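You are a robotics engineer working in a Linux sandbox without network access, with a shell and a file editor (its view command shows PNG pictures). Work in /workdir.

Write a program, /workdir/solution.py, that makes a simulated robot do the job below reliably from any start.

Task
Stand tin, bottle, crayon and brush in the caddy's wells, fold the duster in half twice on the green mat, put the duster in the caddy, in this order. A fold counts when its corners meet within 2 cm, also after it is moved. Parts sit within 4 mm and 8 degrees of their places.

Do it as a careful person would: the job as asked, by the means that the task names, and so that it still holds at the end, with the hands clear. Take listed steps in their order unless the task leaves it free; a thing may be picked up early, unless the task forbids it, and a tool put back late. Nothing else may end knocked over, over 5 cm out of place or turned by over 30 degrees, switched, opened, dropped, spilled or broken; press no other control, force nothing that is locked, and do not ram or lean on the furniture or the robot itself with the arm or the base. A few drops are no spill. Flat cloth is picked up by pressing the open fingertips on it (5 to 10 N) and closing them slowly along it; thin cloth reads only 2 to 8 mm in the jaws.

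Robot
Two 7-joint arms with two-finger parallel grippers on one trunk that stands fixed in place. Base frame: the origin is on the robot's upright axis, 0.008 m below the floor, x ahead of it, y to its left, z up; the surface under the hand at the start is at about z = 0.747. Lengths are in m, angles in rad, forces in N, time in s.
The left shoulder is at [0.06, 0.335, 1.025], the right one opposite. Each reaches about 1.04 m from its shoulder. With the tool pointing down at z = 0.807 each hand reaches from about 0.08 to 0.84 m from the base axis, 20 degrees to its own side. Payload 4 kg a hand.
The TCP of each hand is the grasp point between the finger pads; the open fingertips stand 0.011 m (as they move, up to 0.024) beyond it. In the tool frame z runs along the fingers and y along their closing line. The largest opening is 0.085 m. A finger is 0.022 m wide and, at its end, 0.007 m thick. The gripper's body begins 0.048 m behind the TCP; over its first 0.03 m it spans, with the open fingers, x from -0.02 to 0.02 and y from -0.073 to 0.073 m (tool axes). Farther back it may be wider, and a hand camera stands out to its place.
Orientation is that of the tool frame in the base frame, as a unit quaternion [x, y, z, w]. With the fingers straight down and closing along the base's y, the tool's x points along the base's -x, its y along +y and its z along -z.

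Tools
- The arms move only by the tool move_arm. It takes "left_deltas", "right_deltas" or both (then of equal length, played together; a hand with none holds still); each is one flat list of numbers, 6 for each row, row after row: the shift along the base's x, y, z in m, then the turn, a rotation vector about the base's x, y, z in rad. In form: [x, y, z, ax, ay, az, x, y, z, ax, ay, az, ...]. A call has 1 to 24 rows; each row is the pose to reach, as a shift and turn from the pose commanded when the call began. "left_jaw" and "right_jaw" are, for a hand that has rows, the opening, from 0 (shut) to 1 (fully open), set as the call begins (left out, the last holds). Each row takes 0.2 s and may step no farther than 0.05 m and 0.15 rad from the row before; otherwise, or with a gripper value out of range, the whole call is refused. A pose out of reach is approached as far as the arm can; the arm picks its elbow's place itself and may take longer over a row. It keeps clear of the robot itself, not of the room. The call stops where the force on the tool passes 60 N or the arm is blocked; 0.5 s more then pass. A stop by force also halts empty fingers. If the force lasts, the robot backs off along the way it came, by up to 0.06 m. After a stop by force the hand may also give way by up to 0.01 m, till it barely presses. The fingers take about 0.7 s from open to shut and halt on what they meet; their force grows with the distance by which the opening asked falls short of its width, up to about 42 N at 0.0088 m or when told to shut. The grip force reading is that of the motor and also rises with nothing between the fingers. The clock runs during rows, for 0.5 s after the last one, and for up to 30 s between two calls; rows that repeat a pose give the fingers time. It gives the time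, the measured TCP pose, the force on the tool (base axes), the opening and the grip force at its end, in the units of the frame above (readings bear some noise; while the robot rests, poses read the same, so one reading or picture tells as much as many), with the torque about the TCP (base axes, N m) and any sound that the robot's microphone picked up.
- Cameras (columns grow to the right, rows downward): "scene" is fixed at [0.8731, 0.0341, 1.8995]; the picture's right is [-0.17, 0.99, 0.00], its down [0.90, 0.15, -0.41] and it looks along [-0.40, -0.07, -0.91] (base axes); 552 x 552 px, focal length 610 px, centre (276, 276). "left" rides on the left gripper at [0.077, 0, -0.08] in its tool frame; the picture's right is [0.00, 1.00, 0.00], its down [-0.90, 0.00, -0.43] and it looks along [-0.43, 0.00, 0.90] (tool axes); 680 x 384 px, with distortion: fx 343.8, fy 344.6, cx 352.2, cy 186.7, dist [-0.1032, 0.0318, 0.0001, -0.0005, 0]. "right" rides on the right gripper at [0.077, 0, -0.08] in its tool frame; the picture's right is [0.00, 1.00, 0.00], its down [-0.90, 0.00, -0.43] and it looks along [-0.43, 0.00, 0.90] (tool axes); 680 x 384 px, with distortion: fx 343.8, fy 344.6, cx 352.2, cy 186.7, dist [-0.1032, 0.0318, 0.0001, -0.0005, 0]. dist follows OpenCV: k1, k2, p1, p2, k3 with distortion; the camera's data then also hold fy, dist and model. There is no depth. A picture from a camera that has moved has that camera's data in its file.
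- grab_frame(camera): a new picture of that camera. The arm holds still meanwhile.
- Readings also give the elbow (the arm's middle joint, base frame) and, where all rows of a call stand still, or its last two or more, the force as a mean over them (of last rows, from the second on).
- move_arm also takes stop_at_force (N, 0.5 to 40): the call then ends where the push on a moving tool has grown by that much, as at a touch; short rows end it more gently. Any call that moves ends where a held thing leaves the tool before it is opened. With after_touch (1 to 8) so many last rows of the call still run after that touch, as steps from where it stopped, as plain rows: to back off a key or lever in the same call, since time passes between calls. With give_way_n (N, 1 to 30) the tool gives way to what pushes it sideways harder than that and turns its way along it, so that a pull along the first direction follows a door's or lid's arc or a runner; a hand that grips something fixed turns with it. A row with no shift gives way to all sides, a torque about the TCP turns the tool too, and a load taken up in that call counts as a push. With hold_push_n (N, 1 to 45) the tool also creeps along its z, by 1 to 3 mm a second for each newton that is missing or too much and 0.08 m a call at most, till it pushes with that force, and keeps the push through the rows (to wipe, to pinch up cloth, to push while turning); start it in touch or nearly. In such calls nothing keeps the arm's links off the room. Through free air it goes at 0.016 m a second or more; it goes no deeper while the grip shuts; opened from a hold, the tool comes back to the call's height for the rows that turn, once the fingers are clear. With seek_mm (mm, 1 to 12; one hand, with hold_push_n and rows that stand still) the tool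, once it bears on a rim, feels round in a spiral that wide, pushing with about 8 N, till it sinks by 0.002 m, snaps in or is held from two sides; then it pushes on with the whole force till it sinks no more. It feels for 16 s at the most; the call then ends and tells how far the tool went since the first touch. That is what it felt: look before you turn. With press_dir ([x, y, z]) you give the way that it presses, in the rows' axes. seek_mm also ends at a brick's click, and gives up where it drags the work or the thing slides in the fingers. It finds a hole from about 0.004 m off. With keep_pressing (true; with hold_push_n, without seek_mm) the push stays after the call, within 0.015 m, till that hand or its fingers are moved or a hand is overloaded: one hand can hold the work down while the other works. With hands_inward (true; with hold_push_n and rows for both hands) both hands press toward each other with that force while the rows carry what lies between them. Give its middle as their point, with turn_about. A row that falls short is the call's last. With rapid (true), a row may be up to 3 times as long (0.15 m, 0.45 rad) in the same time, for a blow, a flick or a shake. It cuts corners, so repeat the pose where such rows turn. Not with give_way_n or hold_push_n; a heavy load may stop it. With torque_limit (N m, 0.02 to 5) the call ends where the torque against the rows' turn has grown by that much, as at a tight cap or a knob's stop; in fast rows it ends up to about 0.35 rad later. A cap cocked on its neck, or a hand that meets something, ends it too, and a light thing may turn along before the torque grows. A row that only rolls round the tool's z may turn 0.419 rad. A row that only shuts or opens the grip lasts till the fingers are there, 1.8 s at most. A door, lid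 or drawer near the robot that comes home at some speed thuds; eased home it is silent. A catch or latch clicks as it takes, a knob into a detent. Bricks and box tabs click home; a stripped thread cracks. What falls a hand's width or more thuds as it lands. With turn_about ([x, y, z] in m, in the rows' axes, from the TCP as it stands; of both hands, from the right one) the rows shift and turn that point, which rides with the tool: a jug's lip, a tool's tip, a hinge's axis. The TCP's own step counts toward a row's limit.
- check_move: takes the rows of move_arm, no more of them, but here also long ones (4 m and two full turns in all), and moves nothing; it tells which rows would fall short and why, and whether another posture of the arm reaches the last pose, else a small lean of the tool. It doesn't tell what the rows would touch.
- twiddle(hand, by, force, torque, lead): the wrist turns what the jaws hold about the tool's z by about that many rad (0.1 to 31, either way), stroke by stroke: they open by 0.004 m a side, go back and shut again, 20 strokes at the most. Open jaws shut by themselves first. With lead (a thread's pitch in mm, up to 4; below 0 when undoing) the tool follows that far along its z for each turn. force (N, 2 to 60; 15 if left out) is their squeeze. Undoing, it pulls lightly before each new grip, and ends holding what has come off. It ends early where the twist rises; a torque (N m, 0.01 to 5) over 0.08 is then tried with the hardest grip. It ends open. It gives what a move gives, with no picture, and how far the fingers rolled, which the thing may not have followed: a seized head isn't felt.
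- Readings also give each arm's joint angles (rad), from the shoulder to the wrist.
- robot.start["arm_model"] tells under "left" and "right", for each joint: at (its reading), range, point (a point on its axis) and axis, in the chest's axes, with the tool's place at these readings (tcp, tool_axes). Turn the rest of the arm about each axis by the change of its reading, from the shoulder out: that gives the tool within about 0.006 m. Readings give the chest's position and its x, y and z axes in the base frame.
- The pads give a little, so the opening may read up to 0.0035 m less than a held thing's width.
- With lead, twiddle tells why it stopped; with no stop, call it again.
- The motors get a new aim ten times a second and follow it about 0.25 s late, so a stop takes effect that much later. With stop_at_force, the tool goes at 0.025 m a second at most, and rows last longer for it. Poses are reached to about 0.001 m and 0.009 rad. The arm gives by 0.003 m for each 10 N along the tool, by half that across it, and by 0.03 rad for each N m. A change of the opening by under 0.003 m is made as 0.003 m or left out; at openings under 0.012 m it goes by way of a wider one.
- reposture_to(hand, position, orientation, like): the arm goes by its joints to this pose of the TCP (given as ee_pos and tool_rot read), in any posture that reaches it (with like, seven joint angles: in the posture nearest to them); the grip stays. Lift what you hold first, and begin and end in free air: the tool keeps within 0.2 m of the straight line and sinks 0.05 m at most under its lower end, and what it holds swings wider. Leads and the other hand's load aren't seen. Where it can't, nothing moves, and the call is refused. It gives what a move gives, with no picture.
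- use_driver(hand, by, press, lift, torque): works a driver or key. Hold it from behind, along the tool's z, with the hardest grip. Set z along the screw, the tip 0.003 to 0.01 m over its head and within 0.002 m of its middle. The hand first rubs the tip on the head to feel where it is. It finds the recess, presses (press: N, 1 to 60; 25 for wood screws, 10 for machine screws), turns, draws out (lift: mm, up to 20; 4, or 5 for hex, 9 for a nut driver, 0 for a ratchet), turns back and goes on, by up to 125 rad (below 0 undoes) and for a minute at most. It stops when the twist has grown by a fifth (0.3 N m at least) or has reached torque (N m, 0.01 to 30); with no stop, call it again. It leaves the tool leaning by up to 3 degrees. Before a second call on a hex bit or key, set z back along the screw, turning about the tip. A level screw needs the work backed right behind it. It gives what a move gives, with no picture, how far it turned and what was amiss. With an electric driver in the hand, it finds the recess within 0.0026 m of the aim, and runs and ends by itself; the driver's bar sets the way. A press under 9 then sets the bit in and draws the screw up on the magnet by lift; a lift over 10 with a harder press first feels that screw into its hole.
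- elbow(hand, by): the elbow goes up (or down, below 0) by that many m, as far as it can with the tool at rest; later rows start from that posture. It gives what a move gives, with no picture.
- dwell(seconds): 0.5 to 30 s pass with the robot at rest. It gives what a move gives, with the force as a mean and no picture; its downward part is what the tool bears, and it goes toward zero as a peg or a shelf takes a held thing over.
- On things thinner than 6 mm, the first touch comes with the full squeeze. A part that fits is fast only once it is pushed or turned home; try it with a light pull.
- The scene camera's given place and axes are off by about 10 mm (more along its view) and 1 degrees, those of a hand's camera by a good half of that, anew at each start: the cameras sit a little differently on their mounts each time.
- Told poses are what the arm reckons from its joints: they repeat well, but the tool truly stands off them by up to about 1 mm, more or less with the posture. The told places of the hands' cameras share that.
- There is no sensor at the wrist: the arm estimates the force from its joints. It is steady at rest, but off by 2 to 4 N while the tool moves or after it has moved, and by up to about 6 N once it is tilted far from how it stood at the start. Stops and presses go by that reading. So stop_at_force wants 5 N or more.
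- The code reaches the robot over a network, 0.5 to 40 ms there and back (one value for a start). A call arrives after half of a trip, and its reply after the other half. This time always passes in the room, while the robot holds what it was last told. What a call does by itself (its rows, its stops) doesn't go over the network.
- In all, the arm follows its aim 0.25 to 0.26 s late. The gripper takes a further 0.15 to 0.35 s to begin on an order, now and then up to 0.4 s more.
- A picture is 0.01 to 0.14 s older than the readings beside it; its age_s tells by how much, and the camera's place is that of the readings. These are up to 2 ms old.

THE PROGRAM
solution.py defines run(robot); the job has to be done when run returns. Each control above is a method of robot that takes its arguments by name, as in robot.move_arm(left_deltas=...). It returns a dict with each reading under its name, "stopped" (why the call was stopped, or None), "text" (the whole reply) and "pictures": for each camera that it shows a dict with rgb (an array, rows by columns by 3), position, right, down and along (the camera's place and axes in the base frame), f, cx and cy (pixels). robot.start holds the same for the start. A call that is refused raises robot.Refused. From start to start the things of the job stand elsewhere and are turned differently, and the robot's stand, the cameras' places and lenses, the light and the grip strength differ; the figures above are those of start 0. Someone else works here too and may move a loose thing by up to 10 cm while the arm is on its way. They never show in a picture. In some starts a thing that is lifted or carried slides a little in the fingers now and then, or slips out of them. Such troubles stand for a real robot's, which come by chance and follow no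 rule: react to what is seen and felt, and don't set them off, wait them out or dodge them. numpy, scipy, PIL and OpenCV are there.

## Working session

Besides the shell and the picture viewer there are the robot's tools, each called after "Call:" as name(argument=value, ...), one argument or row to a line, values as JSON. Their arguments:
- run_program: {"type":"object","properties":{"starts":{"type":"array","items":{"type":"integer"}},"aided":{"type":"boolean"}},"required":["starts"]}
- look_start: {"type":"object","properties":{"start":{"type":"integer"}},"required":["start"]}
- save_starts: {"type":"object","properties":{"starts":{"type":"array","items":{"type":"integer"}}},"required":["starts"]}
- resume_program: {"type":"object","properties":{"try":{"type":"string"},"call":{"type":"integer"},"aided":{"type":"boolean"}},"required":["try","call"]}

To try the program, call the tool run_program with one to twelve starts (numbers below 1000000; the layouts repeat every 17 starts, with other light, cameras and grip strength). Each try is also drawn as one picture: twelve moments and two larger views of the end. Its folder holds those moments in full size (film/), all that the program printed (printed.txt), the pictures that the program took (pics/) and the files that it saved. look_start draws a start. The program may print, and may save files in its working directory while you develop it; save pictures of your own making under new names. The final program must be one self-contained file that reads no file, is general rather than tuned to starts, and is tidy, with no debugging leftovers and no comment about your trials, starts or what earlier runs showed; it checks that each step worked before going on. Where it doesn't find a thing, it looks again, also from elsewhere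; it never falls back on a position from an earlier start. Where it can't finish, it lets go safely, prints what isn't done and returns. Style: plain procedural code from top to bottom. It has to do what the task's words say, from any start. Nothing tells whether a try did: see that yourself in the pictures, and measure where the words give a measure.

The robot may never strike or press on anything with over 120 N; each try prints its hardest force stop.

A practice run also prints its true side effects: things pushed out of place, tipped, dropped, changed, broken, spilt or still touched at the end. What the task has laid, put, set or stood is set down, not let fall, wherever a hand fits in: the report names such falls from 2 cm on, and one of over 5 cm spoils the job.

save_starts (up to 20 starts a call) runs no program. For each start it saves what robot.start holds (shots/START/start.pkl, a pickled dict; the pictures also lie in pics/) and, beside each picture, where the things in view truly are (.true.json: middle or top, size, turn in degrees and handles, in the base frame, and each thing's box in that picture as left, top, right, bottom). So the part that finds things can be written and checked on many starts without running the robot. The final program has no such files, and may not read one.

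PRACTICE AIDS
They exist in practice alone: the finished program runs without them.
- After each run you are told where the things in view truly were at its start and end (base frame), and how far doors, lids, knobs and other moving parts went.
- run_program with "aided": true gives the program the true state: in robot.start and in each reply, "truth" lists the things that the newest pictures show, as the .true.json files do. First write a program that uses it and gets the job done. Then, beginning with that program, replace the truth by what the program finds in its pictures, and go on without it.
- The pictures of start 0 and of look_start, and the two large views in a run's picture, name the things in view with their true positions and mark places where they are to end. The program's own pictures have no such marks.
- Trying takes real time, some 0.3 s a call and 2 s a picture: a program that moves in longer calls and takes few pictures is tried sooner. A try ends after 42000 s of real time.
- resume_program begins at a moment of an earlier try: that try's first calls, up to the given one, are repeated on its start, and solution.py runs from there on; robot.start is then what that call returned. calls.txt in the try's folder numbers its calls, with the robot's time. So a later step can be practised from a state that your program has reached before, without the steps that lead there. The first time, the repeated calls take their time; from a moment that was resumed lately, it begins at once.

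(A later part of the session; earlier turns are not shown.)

View /workdir/dev/t.png

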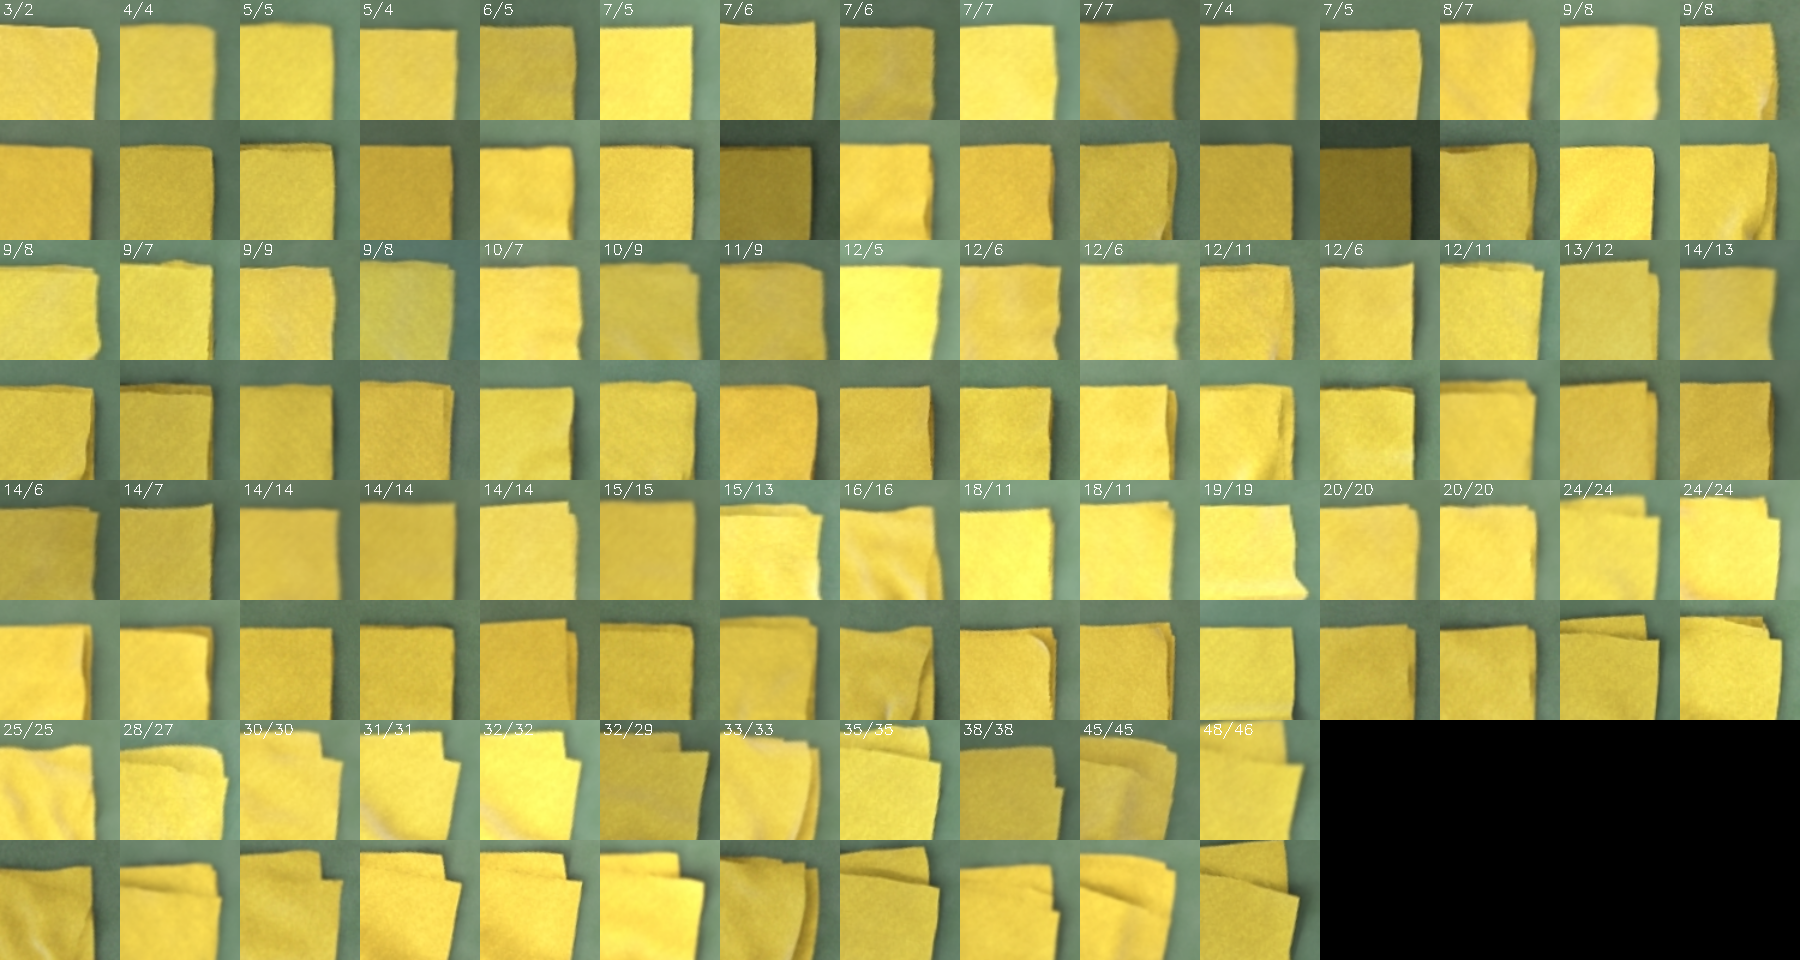

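```bash
cd /workdir && ls dev && wc -l dev/[a-h]_*.py dev/z_run.py dev/x_dbg.py && cat dev/a_motion.py dev/b_vision.py
```

```text
a_motion.py
b_vision.py
c_things.py
cal.pkl
chk.py
count
d_stand.py
e1.py
e2.py
e3.py
e_sight.py
f1.py
f_cloth.py
fan.py
full.py
g_air.py
g_spread.py
h_fold.py
held.pkl
hh.py
jaws.py
l.sh
last.sh
layouts.pkl
m0.png
m1.png
m2.png
meas.py
mk.sh
mont.py
off.py
off2.py
old_f_cloth3.txt
old_f_spread.txt
old_g_spread.txt
old_g_spread2.txt
old_h_fold.txt
old_h_fold2.txt
old_h_fold3.txt
q.sh
r.sh
rp
rp.py
s.py
sub.py
t.png
t1.py
t2.py
t3.py
t4.py
t5.py
t6.py
t7.py
t8.py
t9.py
tag.py
tile.py
v.sh
v2.py
w.sh
x_dbg.py
y1.py
y10.py
y11.py
y12.py
y13.py
y14.py
y15.py
y16.py
y17.py
y18.py
y19.py
y2.py
y20.py
y21.py
y3.py
y4.py
y5.py
y6.py
y7.py
y8.py
y9.py
z_run.py
zoom.py
   273 dev/a_motion.py
   310 dev/b_vision.py
   197 dev/c_things.py
   411 dev/d_stand.py
   108 dev/e_sight.py
   150 dev/f_cloth.py
   170 dev/g_air.py
   111 dev/g_spread.py
   265 dev/h_fold.py
    35 dev/z_run.py
   115 dev/x_dbg.py
  2145 total
import cv2
import numpy as np
from scipy import ndimage
from scipy.optimize import least_squares
from scipy.spatial.transform import Rotation

HANDS = ("left", "right")
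SHOULDER = {"left": np.array([0.06, 0.335, 1.025]), "right": np.array([0.06, -0.335, 1.025])}
SENSE = {"left": -1.0, "right": 1.0}
UP = np.array([0.0, 0.0, 1.0])
JAW = 0.085
UPPER_ARM, FOREARM, WRIST_BACK = 0.4208, 0.3143, 0.3095

TABLE_GUESS = 0.745
MAT_HALF, MAT_COLOUR = np.array([0.338, 0.42]), np.array([104, 128, 103])
BENCH_STRIP, OVERHANG = 0.012, 0.034
CADDY_HALF = np.array([0.114, 0.147])
CADDY_TOP, WELL_FLOOR, TRAY_FLOOR = 0.026, 0.012, 0.005
TRAY, TRAY_HALF = np.array([0.0, -0.033, 0.0]), 0.108
WELL_ROW = 0.114
SIDE = 0.314
PINCH = 0.034
ONE_LAYER, TWO_LAYERS = 0.0005, 0.0012
SCOOP, STOOP, LEVEL = 0.75, 0.9, 1.55
HANG, HANGING_YAWS = 0.66, (-1.75, -1.12, -0.5, 0.12, 0.75)
ROUNDS = 40
PRESS = dict(hold_push_n=7, press_dir=[0, 0, -1])

# well: its place along the caddy's row; rim: that well's outline; core: half the rectangle that the
# profile is swept round; profile: (height, radius, colour of the band that begins there), from the foot up.
THINGS = {
    "tin": dict(well=-0.0797, rim=(0, 0, 0.025), core=(0, 0), profile=[
        (0, 0.0231, "metal"), (0.003, 0.0241, "yellow"), (0.0178, 0.0239, "metal"), (0.0285, 0.0238, "metal")]),
    "bottle": dict(well=-0.0177, rim=(0, 0, 0.018), core=(0, 0), profile=[
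        (0, 0.0168, "brown"), (0.0174, 0.0173, "white"), (0.0438, 0.0172, "brown"), (0.052, 0.0166, "brown"),
        (0.062, 0.0075, "brown"), (0.066, 0.010, "black"), (0.078, 0.010, "grey")]),
    "crayon": dict(well=0.0343, rim=(0, 0, 0.010), core=(0, 0), profile=[
        (0, 0.009, "orange"), (0.0169, 0.0093, "white"), (0.0414, 0.0092, "orange"), (0.057, 0.009, "orange"), (0.066, 0.0036, "orange")]),
    "brush": dict(well=0.0903, rim=(0.013, 0.026, 0), core=(0.022, 0.009), profile=[
        (0, 0.0006, "black"), (0.0173, 0.003, "tan"), (0.032, 0.003, "tan")]),
}

S = {}


def unit(v):
    v = np.asarray(v, float)
    return v / (np.linalg.norm(v, axis=-1, keepdims=True) + 1e-12)


def heading(angle):
    return np.array([np.cos(angle), np.sin(angle), 0.0])


def bearing(v):
    return float(np.arctan2(v[1], v[0]))


def wrap(angle, period=2 * np.pi):
    return (angle + period / 2) % period - period / 2


def turn(vector):
    return Rotation.from_rotvec(vector).as_matrix()


def at_height(point, height):
    return np.array([point[0], point[1], S["table"] + height])


def tool_axes(yaw, lean=0.0, roll=0.0):
    """Tool pointing down with its camera on the side `yaw`; `lean` swings the fingertips to that side."""
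    return turn([0, 0, yaw]) @ turn([0, -lean, 0]) @ turn([roll, 0, 0]) @ np.diag([1.0, -1.0, -1.0])


def tip_reach(width):
    """How far the fingertips stand beyond the TCP at this opening."""
    return np.sqrt(0.0575 ** 2 - (width / 2 - 0.0055) ** 2) - 0.033


def tool_pose(hand):
    return np.array(S["now"][hand + "_ee_pos"]), Rotation.from_quat(S["now"][hand + "_tool_rot"]).as_matrix()


def opening(hand):
    return S["now"][hand + "_gripper_width"]


def split_turn(axes):
    """The yaw of the tool and the swing that takes it out of the vertical."""
    swing = np.cross(-UP, axes[:, 2])
    swing = unit(swing) * np.arctan2(np.linalg.norm(swing), -axes[2, 2])
    return bearing(turn(-swing) @ axes[:, 0]), swing


def wrist_yaw(hand):
    """The tool's yaw, counted on through the turns that the last joint has made."""
    yaw = split_turn(tool_pose(hand)[1])[0]
    joints = S["now"][hand + "_joint angles"]
    rough = bearing(tool_pose(hand)[0] - SHOULDER[hand]) + SENSE[hand] * (joints[6] + 0.25)
    return rough + wrap(yaw - rough)


def is_at(hand, place, axes):
    now, held = tool_pose(hand)
    return np.linalg.norm(now - place) < 0.008 and np.abs(held - axes).max() < 0.05


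def waymarks(hand, path):
    """The hand's pose and those of the path as (x, y, z, yaw, swing), the yaw taking the way round that the wrist allows."""
    place, axes = tool_pose(hand)
    marks = [np.r_[place, wrist_yaw(hand), split_turn(axes)[1]]]
    for place, axes in path:
        yaw, swing = split_turn(axes)
        middle = bearing(place - SHOULDER[hand]) + SENSE[hand] * 0.25
        change = wrap(yaw - marks[-1][3])
        marks.append(np.r_[place, marks[-1][3] + change if abs(change) < 0.3 else middle + wrap(yaw - middle), swing])
    return marks


def pose_at(mark):
    return mark[:3], turn(mark[4:]) @ tool_axes(mark[3])


def move(speed=0.2, jaws=None, wait=0, **named):
    """Take each named hand through its list of (position, axes); other names go to move_arm as they are.

    Tells whether the hands got there."""
    paths = {hand: named.pop(hand) for hand in HANDS if hand in named}
    begin = {hand: tool_pose(hand) for hand in paths}
    keys = {hand: waymarks(hand, path) for hand, path in paths.items()}
    rows = {hand: [] for hand in paths}
    for leg in range(len(next(iter(paths.values())))):
        steps = {hand: keys[hand][leg + 1] - keys[hand][leg] for hand in paths}
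        count = max(max(np.linalg.norm(d[:3]) / (0.2 * speed), (abs(d[3]) + np.linalg.norm(d[4:])) / 0.14) for d in steps.values())
        count = max(1, int(np.ceil(count)))
        for hand in paths:
            rows[hand] += [keys[hand][leg] + steps[hand] * i / count for i in range(1, count + 1)]
    for hand in paths:
        rows[hand] += [keys[hand][-1]] * wait
        rows[hand] = [pose_at(mark) for mark in rows[hand]]
    for first in range(0, len(rows[hand]), 24):
        call = dict(named)
        for hand in paths:
            part = rows[hand][first:first + 24]
            call[hand + "_deltas"] = [float(v) for place, axes in part for v in
                                      np.r_[place - begin[hand][0], Rotation.from_matrix(axes @ begin[hand][1].T).as_rotvec()]]
            begin[hand] = part[-1]
            if jaws and hand in jaws:
                call[hand + "_jaw"] = float(np.clip(jaws[hand] / JAW, 0, 1))
        S["now"] = S["robot"].move_arm(**call)
        trace(paths)  # DBG
        pressing = "hold_push_n" in named
        if S["now"]["stopped"] or not (pressing or all(is_at(hand, *begin[hand]) for hand in paths)):
            [say('  !stop' if S["now"]["stopped"] else '  !short %s' % begin[hand][0].round(3), hand) for hand in paths if (sys._getframe(1).f_code.co_name != 'pinch' if not S["now"]["stopped"] else 'as was asked' not in S["now"]["stopped"])]  # DBG
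            return False
    return True


def go(hand, place, axes, width=None, **options):
    return move(jaws=None if width is None else {hand: width}, **{hand: [(place, axes)]}, **options)


def shift(hand, by, **options):
    place, axes = tool_pose(hand)
    return go(hand, place + by, axes, **options)


def set_jaw(hand, width, wait=4, **options):
    return shift(hand, 0.0, width=width, wait=wait, **options)


def arm_angles(hand, place, axes):
    """The elbow's bend and the wrist's roll, bend and twist at this tool pose, with the elbow up."""
    to_wrist = place - WRIST_BACK * axes[:, 2] - SHOULDER[hand]
    length, out = np.linalg.norm(to_wrist), bearing(to_wrist)
    elbow = np.arccos(np.clip((length ** 2 - UPPER_ARM ** 2 - FOREARM ** 2) / (2 * UPPER_ARM * FOREARM), -1, 1))
    slope = np.arcsin(to_wrist[2] / length) - np.arcsin(UPPER_ARM * np.sin(elbow) / length)
    forearm, side = np.cos(slope) * heading(out) + np.sin(slope) * UP, heading(out + np.pi / 2)
    hinge = unit(np.cross(forearm, axes[:, 2]))
    return (elbow, np.arctan2(np.cross(side, hinge) @ forearm, side @ hinge), np.arccos(forearm @ axes[:, 2]),
            np.arctan2(axes[:, 0] @ hinge, axes[:, 0] @ np.cross(axes[:, 2], hinge)))


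def in_reach(hand, place, axes):
    """Whether the arm gets there with its elbow bent and its wrist bent down, off the stops."""
    elbow, roll, bend, _ = arm_angles(hand, place, axes)
    return 0.47 < elbow < 2.3 and abs(roll) < 1.7 and 0.25 < bend < 1.8


def outward(hand, place, lean):
    """The swing that leans the fingertips away from this hand's shoulder."""
    return turn(lean * np.cross(heading(bearing(place - SHOULDER[hand])), UP))


def reaching(hand, place, axes):
    """These axes, leaned outward or inward as little as lets the arm reach the place."""
    leaned = [outward(hand, place, lean) @ axes for lean in sorted(np.arange(-8, 18) * 0.05, key=abs)]
    return next((each for each in leaned if in_reach(hand, place, each)), axes)


def viewpoint(hand, target, distance, yaw=None, lean=0.0):
    """A tool pose from which the hand's camera sees the target clear of the fingers."""
    yaw = bearing(target - SHOULDER[hand]) if yaw is None else yaw
    for more in sorted(np.arange(-6, 18) * 0.05, key=lambda each: abs(each - lean) + (each > 0.84)):
        axes = outward(hand, target, more) @ tool_axes(yaw)
        place = target - axes @ (np.array([0.077, 0, -0.08]) + distance * unit([-0.33, 0, 0.944]))
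        place[2] = max(place[2], S["table"] + 0.135)
        if in_reach(hand, place, axes):
            break
    return place, axes


def is_cramped(hand):
    """Whether the arm has drifted into a posture with its elbow down or its wrist bent over."""
    joints = S["now"][hand + "_joint angles"]
    return joints[5] < 0.1 or max(abs(joints[2]), abs(joints[4])) > 1.9


def reposture(hand, place, axes, like=None):
    """Go to a pose by the joints, into the posture nearest to `like`, else into that with the elbow up and the wrist bent down."""
    out = bearing(place - SHOULDER[hand])
    like = like or [SENSE[hand] * out, 0.8, 0.0, 1.2, 0.0, 1.1, SENSE[hand] * wrap(split_turn(axes)[0] - out) - 0.25]
    try:
        S["now"] = S["robot"].reposture_to(hand=hand, position=place.tolist(), like=like,
                                           orientation=Rotation.from_matrix(axes).as_quat().tolist())
        say('  !reposture', hand); trace([hand])  # DBG
    except S["robot"].Refused:
        print('  !reposture refused', sys.exc_info()[1])  # DBG
        pass


def travel(hand, place, axes, width=None):
    """Take an empty hand to a pose by a way over all that stands on the mat."""
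    now, held = tool_pose(hand)
    clear = S["table"] + 0.135
    if now[2] < clear - 0.005:
        go(hand, at_height(now, 0.135), reaching(hand, at_height(now, 0.135), held))
    over = np.array([place[0], place[1], max(place[2], clear)])
    if is_cramped(hand) or not go(hand, over, axes, width, speed=0.24, wait=1) and not S["now"]["stopped"]:
        reposture(hand, over + 0.04 * UP, axes)
        return go(hand, place, axes, width, wait=1)
    return is_at(hand, place, axes) or go(hand, place, axes, wait=1)


def travel_both(poses, width):
    """Take both empty hands to their poses at once, so that neither stands in the other's way."""
    low = {hand: at_height(tool_pose(hand)[0], 0.135) for hand in HANDS if tool_pose(hand)[0][2] < S["table"] + 0.13}
    if low:
        move(**{hand: [(place, reaching(hand, place, tool_pose(hand)[1]))] for hand, place in low.items()})
    if any(map(is_cramped, HANDS)) or not move(speed=0.24, jaws={hand: width for hand in HANDS}, wait=1, **{hand: [poses[hand]] for hand in HANDS}):
        park("left")
        for hand in HANDS[::-1]:
            travel(hand, *poses[hand], width)


def settle(hand, place, axes):
    """Bring the hand to a pose close by as exactly as it reads."""
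    for _ in range(3):
        go(hand, place, axes, speed=0.08, wait=2)
        if np.linalg.norm((tool_pose(hand)[0] - place)[:2]) < 0.0004:
            break


def park(hand):
    """Put a hand out of the other's way."""
    place, axes = at_height([0.30, -0.56 * SENSE[hand]], 0.32), tool_axes(0.0)
    if not is_at(hand, place, axes):
        travel(hand, place, axes, JAW)


def other_hand(hand):
    return HANDS[hand == "left"]


# ---------------------------------------------------------------- pictures

def white_balance(rgb):
    """The gains that take a strong colour cast out of a picture which is mostly of the mat."""
    hue, sat, _ = cv2.split(cv2.cvtColor(cv2.GaussianBlur(rgb.astype(np.float32) / 255, (0, 0), 2), cv2.COLOR_RGB2HSV))
    mat = rgb[(hue > 55) & (hue < 180) & (sat > 0.08) & (sat < 0.45)]
    cast = np.log(MAT_COLOUR / np.median(np.vstack([mat, MAT_COLOUR]), 0))
    cast -= cast[1] + np.clip(cast - cast[1], -0.025, 0.025)
    return np.exp(cast - cast.min())


def look(camera):
    """A new picture in true colours, with the pose of the hand that took it."""
    reply = S["robot"].grab_frame(camera=camera)
    view = dict(reply["pictures"][camera], camera=camera)
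    S.setdefault("gains", {camera: np.ones(3) for camera in S["mount"]})  # DBG
    if camera not in S["gains"]:
        S["gains"][camera] = white_balance(view["rgb"])
        print('gains', camera, S["gains"][camera].round(2))  # DBG
    view["rgb"] = np.minimum(view["rgb"] * S["gains"][camera] + 0.5, 255).astype(np.uint8)
    view["hands"] = {hand: tool_pose(hand) + (opening(hand),) for hand in HANDS}
    keep(view, reply)  # DBG
    return view


def camera_pose(view):
    """The camera's place and axes (as rows), corrected for how it sits on its mount."""
    mount = S["mount"][view["camera"]]
    axes = np.array([view["right"], view["down"], view["along"]])
    return view["position"] + mount[:3] @ axes, turn(mount[3:]).T @ axes


def lens(view):
    matrix = np.array([[view["f"], 0, view["cx"] - 0.5], [0, view.get("fy", view["f"]), view["cy"] - 0.5], [0, 0, 1]])
    return matrix, np.array(view.get("dist", np.zeros(5)), float)


def project(view, points):
    place, axes = camera_pose(view)
    matrix, (k1, k2, p1, p2, k3) = lens(view)
    local = (np.asarray(points) - place) @ axes.T
    depth = np.maximum(local[..., 2], 0.005)
    x, y = np.clip(local[..., 0] / depth, -3, 3), np.clip(local[..., 1] / depth, -3, 3)
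    r = x * x + y * y
    bulge = 1 + r * (k1 + r * (k2 + r * k3))
    return np.stack([matrix[0, 2] + matrix[0, 0] * (x * bulge + 2 * p1 * x * y + p2 * (r + 2 * x * x)),
                     matrix[1, 2] + matrix[1, 1] * (y * bulge + 2 * p2 * x * y + p1 * (r + 2 * y * y))], -1)


def sample(image, pixels):
    """The image's values at these pixels, zero outside it."""
    grid = np.asarray(pixels, np.float32)
    flat = grid.reshape(-1, 2)
    padded = np.pad(flat, ((0, -len(flat) % 1024), (0, 0))).reshape(-1, 1024, 2)
    values = cv2.remap(np.asarray(image, np.float32), padded, None, cv2.INTER_LINEAR)
    return values.reshape((-1,) + image.shape[2:])[:len(flat)].reshape(grid.shape[:-1] + image.shape[2:])


def finger_parts(width):
    """The gripper as convex pieces, in tool axes."""
    tip, inner = tip_reach(width), width / 2
    levels = [(0.011, inner, inner + 0.008, tip), (0.011, inner, inner + 0.016, tip - 0.016), (0.012, inner, inner + 0.018, tip - 0.036)]
    links = [(0.015, inner, inner + 0.034, tip - 0.036), (0.02, inner, inner + 0.036, tip - 0.045), (0.02, 0.0, 0.073, -0.07), (0.02, 0.0, 0.073, -0.08)]
    return [np.array([[sx * x, side * y, z] for x, y0, y1, z in part for sx in (-1, 1) for y in (y0, y1)])
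            for side in (-1, 1) for part in (levels, links)]


def unhidden(view):
    """1 where no gripper stands in the way in this picture."""
    if "unhidden" not in view:
        hidden = np.zeros(view["rgb"].shape[:2], np.uint8)
        for hand, (place, axes, width) in view["hands"].items():
            parts = finger_parts(width)
            if hand != view["camera"]:
                parts += [np.array([[x, y, z] for x in (-0.045, 0.095) for y in (-0.05, 0.05) for z in (-0.07, -0.36)])]
            for part in parts:
                points = place + part @ axes.T
                if hand == view["camera"] or ((points - view["position"]) @ view["along"]).min() > 0.02:
                    cv2.fillConvexPoly(hidden, cv2.convexHull(project(view, points).astype(np.int32)), 1)
        view["unhidden"] = 1.0 - cv2.dilate(hidden, np.ones((9, 9))).astype(np.float32)
    return view["unhidden"]


def colours(view):
    """Masks of the colours that the mat and the things of the job have."""
    if "colours" not in view:
        rgb = cv2.GaussianBlur(view["rgb"].astype(np.float32) / 255, (0, 0), 0.7)
        hue, sat, value = cv2.split(cv2.cvtColor(rgb, cv2.COLOR_RGB2HSV))
        hue = np.where(hue > 330, hue - 360, hue)
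        green = (hue > 80) & (hue < 168) & (sat > 0.1)
        level = np.median(value[green]) if green.sum() > 2000 else 0.5
        view["colours"] = {
            "green": green & (value > 0.3 * level),
            "yellow": (hue > 41) & (hue < 72) & ((sat > 0.45) | (sat > 0.15) & (value > 1.3 * level)),
            "cloth": (hue > 38) & (hue < 70) & (sat > 0.15),
            "tan": np.where(value < 0.99, (hue > 29) & (hue < 46) & (sat > 0.28) & (value > 0.9 * level),
                            (hue > 31) & (hue < np.where(sat < 0.4, 64, 58)) & (sat > 0.15)),
            "caddy": (hue > 10) & (hue < 33) & (sat > 0.25),
            "brown": (hue > 2) & (hue < 36) & (sat > 0.3) & (value < 1.2 * level),
            "orange": (hue > 5) & (hue < 28) & (sat > 0.35) & (value > 0.85 * level),
            "white": (sat < 0.22) & (value > 1.15 * level) & ~(green & (value < 1.5 * level)) | (sat < 0.1) & (value > 0.9 * level),
            "grey": (sat < 0.35) & ~green,
            "black": (value < 0.9 * level) & (sat < 0.42) & ~green | (value < 0.35 * level)}
        view["colours"]["metal"] = view["colours"]["white"] | view["colours"]["grey"] & (value > 0.8 * level)
    return view["colours"]


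def level_grid(centre, half, step, height):
    """A square of points at this height over the mat; rows run along x, columns along y."""
    offsets = np.arange(-half, half, step)
    x, y = np.meshgrid(centre[0] + offsets, centre[1] + offsets, indexing="ij")
    return np.stack([x, y, np.full_like(x, S["table"] + height)], -1)


def colour_map(views, colour, grid):
    """For each grid point, the share of the views that show it in this colour, and whether any shows it."""
    hits, seen = 0.0, 0.0
    for view in views:
        pixels = project(view, grid)
        hits = hits + sample(colours(view)[colour] * unhidden(view), pixels)
        seen = seen + sample(unhidden(view), pixels)
    return hits / np.maximum(seen, 0.5), seen > 0.5


def largest_patch(mask):
    labels, count = ndimage.label(mask)
    return labels == 1 + np.argmax(np.bincount(labels.ravel())[1:]) if count else np.zeros(mask.shape, bool)


def local(frame, points):
    """Base points in a level frame (x, y, yaw) that lies on the mat."""
    return (np.asarray(points) - at_height(frame, 0)) @ turn([0, 0, frame[2]])


def placed(frame, points):
    """Points of a level frame (x, y, yaw) in the base frame."""
    return at_height(frame, 0) + np.asarray(points, float) @ turn([0, 0, frame[2]]).T


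def find_edges(image, pixels, normals, reach, falling=False):
    """The clearest colour step within `reach` pixels along each normal, and its size."""
    offsets = np.arange(-reach - 1.5, reach + 1.51, 0.5)
    across = normals[:, None] * offsets[:, None]
    along = normals[:, None, ::-1] * [1, -1]
    profile = sum(sample(image, pixels[:, None] + across + k * along) for k in (-1, 0, 1)) / 3
    steps = profile[:, :-4] - profile[:, 4:]
    steps = steps if falling else np.linalg.norm(steps, axis=-1)
    offsets = offsets[2:-2]
    peaks = (steps[:, 1:-1] >= steps[:, :-2]) & (steps[:, 1:-1] >= steps[:, 2:])
    liking = np.sqrt(np.maximum(steps[:, 1:-1], 0)) * peaks * np.exp(-0.5 * (offsets[1:-1] / reach) ** 2)
    best, each = 1 + liking.argmax(1), np.arange(len(pixels))
    before, size, after = steps[each, best - 1], steps[each, best], steps[each, best + 1]
    fine = np.clip(0.25 * (after - before) / np.maximum(2 * size - before - after, 1e-3), -0.25, 0.25)
    return pixels + normals * (offsets[best] + fine)[:, None], size * (liking.max(1) > 0)


def picture_normals(view, points, tangents):
    """Where the points fall in the picture, and the direction to the right of their tangents there."""
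    pixels = project(view, points)
    return pixels, unit(project(view, points + 0.0005 * tangents) - pixels)[:, ::-1] * [-1, 1]


# ---------------------------------------------------------------- mat, caddy and cameras

def outline(half_x, half_y, radius, z, spacing):
    """Points and tangents anticlockwise round a rectangle whose corners are rounded with this radius."""
    points, tangents = [], []
    for quarter, (sx, sy) in enumerate([(1, 1), (-1, 1), (-1, -1), (1, -1)]):
        corner = np.array([sx * half_x, sy * half_y, z])
        count = int(np.ceil(radius * np.pi / 2 / spacing))
        for angle in (quarter + (np.arange(count) + 0.5) / max(count, 1)) * np.pi / 2:
            points.append(corner + radius * heading(angle))
            tangents.append(heading(angle + np.pi / 2))
        length = 2 * (half_y if quarter % 2 else half_x)
        count = int(length / spacing)
        for part in (np.arange(count) + 0.5) / max(count, 1):
            tangents.append(heading((quarter + 2) * np.pi / 2))
            points.append(corner + radius * heading((quarter + 1) * np.pi / 2) + part * length * tangents[-1])
    return np.array(points), np.array(tangents)


def caddy_edges():
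    """The edges of the caddy's top face, each with the face on the left of its tangent."""
    points, tangents = outline(*CADDY_HALF, 0, CADDY_TOP, 0.008)
    holes = [(TRAY, outline(TRAY_HALF, TRAY_HALF, 0, CADDY_TOP, 0.008))]
    holes += [([thing["well"], WELL_ROW, 0], outline(*thing["rim"], CADDY_TOP, 0.003)) for thing in THINGS.values()]
    return (np.vstack([points] + [rim[0] + centre for centre, rim in holes]),
            np.vstack([tangents] + [-rim[1] for _, rim in holes]))


def match_caddy(view, frame, search):
    """The caddy's edges in this picture, sought up to `search` pixels from where the frame puts them."""
    points, tangents = caddy_edges()
    pixels, normals = picture_normals(view, placed(frame, points), tangents @ turn([0, 0, frame[2]]).T)
    red = view["rgb"][..., 0].astype(np.float32)
    soft = cv2.GaussianBlur(red, (0, 0), 1.2)
    slopes = np.dstack(np.gradient(soft)[::-1]) * unhidden(view)[..., None]
    arms = pixels - np.median(pixels, 0)
    steps = np.arange(-search, search + 1, 2.0)
    shifts = np.stack(np.meshgrid(steps, steps), -1).reshape(-1, 1, 2)
    warps = [(0, 0)] if search < 15 else [(grow, twist) for grow in (-0.06, -0.03, 0, 0.03, 0.06) for twist in (-0.015, 0.015)]
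    best = -1.0
    for grow, twist in warps:
        warped = pixels + grow * arms + twist * arms[:, ::-1] * [-1, 1]
        scores = np.clip(-(sample(slopes, warped[::2] + shifts) * normals[::2]).sum(-1), 0, 6).sum(1)
        if scores.max() > best:
            best, guess = scores.max(), warped + shifts[scores.argmax()]
    x, y = np.clip(arms / 200, -3, 3).T
    one, zero = np.ones_like(x), np.zeros_like(x)
    flow = np.array([[one, zero, x, y, zero, zero, x * x, x * y], [zero, one, zero, zero, x, y, x * y, y * y]]).transpose(2, 0, 1)
    lever = (normals[:, :, None] * flow).sum(1)
    for reach in (5, 3, 2, 2):
        seen = (sample(unhidden(view), guess + 4 * normals) > 0.99) & (sample(unhidden(view), guess - 4 * normals) > 0.99)
        found, size = find_edges(red, guess, normals, reach, falling=True)
        errors = ((found - guess) * normals).sum(1)
        weights = seen * (size > 7) / (1 + (3 * errors / reach) ** 2)
        guess = guess + flow @ np.linalg.solve(lever.T @ (weights[:, None] * lever) + 0.1 * np.eye(8), lever.T @ (weights * errors))
    good = seen & (size > 7) & (np.abs(errors) < 1.0)
    return dict(view=view, points=points[good], pixels=found[good], normals=normals[good], share=good.sum() / max(seen.sum(), 60))


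def edge_errors(matches, frame):
    return np.concatenate([((project(m["view"], placed(frame, m["points"])) - m["pixels"]) * m["normals"]).sum(1) for m in matches])


def fit_caddy(view, frame, search):
    """The caddy's frame from its edges in this picture, and the share of them that was found."""
    match = match_caddy(view, frame, search)
    if len(match["points"]) > 20:
        frame = least_squares(lambda f: edge_errors([match], f), frame, loss="soft_l1", x_scale=0.005).x
    return frame, match["share"]


def calibrate(views, frame, felt=None):
    """Work out the cameras' mounts, the mat's height (unless it was felt) and the caddy's frame from these pictures of the caddy."""
    cameras = sorted({view["camera"] for view in views})

    def misfit(values, matches):
        S["table"] = felt or values[3]
        S["mount"].update(zip(cameras, values[4:].reshape(-1, 6)))
        return np.r_[edge_errors(matches, values), values[4:] / np.tile(np.repeat([0.005, 0.009], 3), len(cameras)) * 2]

    values = np.concatenate([frame, [S["table"]]] + [S["mount"][camera] for camera in cameras])
    for search in (36, 16, 4):
        matches = [match for match in (match_caddy(view, values, search) for view in views) if match["share"] > 0.6]
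        if len(matches) < 3:
            return None
        values = least_squares(misfit, values, args=(matches,), loss="soft_l1", f_scale=2.0, x_scale=0.005).x
        spread = np.median(np.abs(misfit(values, matches)))
    return values[:3] if spread < 0.6 and len(matches) >= len(views) - 1 else None


def rough_caddy(views):
    """The caddy's frame, but for a half turn, as that of a patch of its colour and size with green round it."""
    grid = level_grid(S["mat"], 0.6, 0.004, 0.02)
    on_mat = (np.abs(local(S["mat"], grid)[..., :2]) < MAT_HALF + 0.01).all(-1)
    wood = (colour_map(views, "caddy", grid)[0] * on_mat - colour_map(views, "green", grid)[0]).astype(np.float32)
    best = (0.0, None)
    for yaw in np.radians(np.arange(0, 180, 2)):
        out = (np.abs(local([0, 0, yaw], level_grid([0, 0], 0.22, 0.004, 0))[..., :2]) - CADDY_HALF).max(-1)
        pattern = (out < 0) * (0.3 + (out > -0.02)) - (out > 0.004) * (out < 0.024)
        scores = cv2.filter2D(wood, -1, (pattern / np.abs(pattern).sum()).astype(np.float32), borderType=cv2.BORDER_CONSTANT)
        if scores.max() > max(best[0], 0.3):
            best = (scores.max(), np.r_[grid.reshape(-1, 3)[scores.argmax(), :2], yaw])
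    return best[1]


def find_caddy(view):
    """The caddy's frame from a picture that shows it whole, or None."""
    rough = rough_caddy([view])
    if rough is None:
        return None
    frame, share = max((fit_caddy(view, rough + [0, 0, half_turn], 20) for half_turn in (0, np.pi)), key=lambda fit: fit[1])
    return frame if share > 0.5 else None


def find_mat(views):
    """The mat's frame, from its near and its left edge: x points away from the robot."""
    grid = level_grid([0.6, 0.0], 0.9, 0.004, 0.0)
    share, seen = colour_map(views, "green", grid)
    patch = ndimage.binary_fill_holes(largest_patch(ndimage.binary_opening(share > 0.4, np.ones((4, 4)))))
    if patch.sum() < 10000:
        return None
    border = grid[patch & ndimage.binary_dilation(seen & ~patch)]

    def straightness(yaw):
        return sum((np.histogram(line, np.arange(-1.3, 1.3, 0.008))[0] ** 2.0).sum() for line in local([0, 0, yaw], border).T[:2])

    yaw = max(np.radians(np.arange(-44.75, 45, 0.5)), key=straightness)
    spread = local([0, 0, yaw], grid[patch])
    middle = placed([0, 0, yaw], [np.percentile(spread[:, 0], 0.2) + MAT_HALF[0], np.percentile(spread[:, 1], 99.8) - MAT_HALF[1], 0])
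    return np.array([middle[0], middle[1], yaw])


def find_bench_edge(views):
    """A frame on the bench's near edge, from where the mat ends in these pictures; x points onto the bench. None if it doesn't show."""
    across, along = np.meshgrid(np.arange(-0.045, 0.045, 0.0005) - MAT_HALF[0], np.arange(-0.3, 0.38, 0.005))
    grid = placed(S["mat"], np.stack([across, along, 0 * along], -1))
    share, seen = colour_map(views, "green", grid)
    green = share > 0.5
    clean = seen.all(1) & green[:, -1] & (np.diff(green).sum(1) == 1)
    points = grid[clean, green.argmax(1)[clean]]
    for reach in (0.01, 0.004, 0.002):
        if len(points) < 20:
            return None
        middle, left, _ = fit_line(points)
        points = points[np.abs(np.cross(points - middle, left)[:, 2]) < reach]
    return np.r_[(middle + BENCH_STRIP * np.cross(UP, left))[:2], bearing(left) - np.pi / 2]
```

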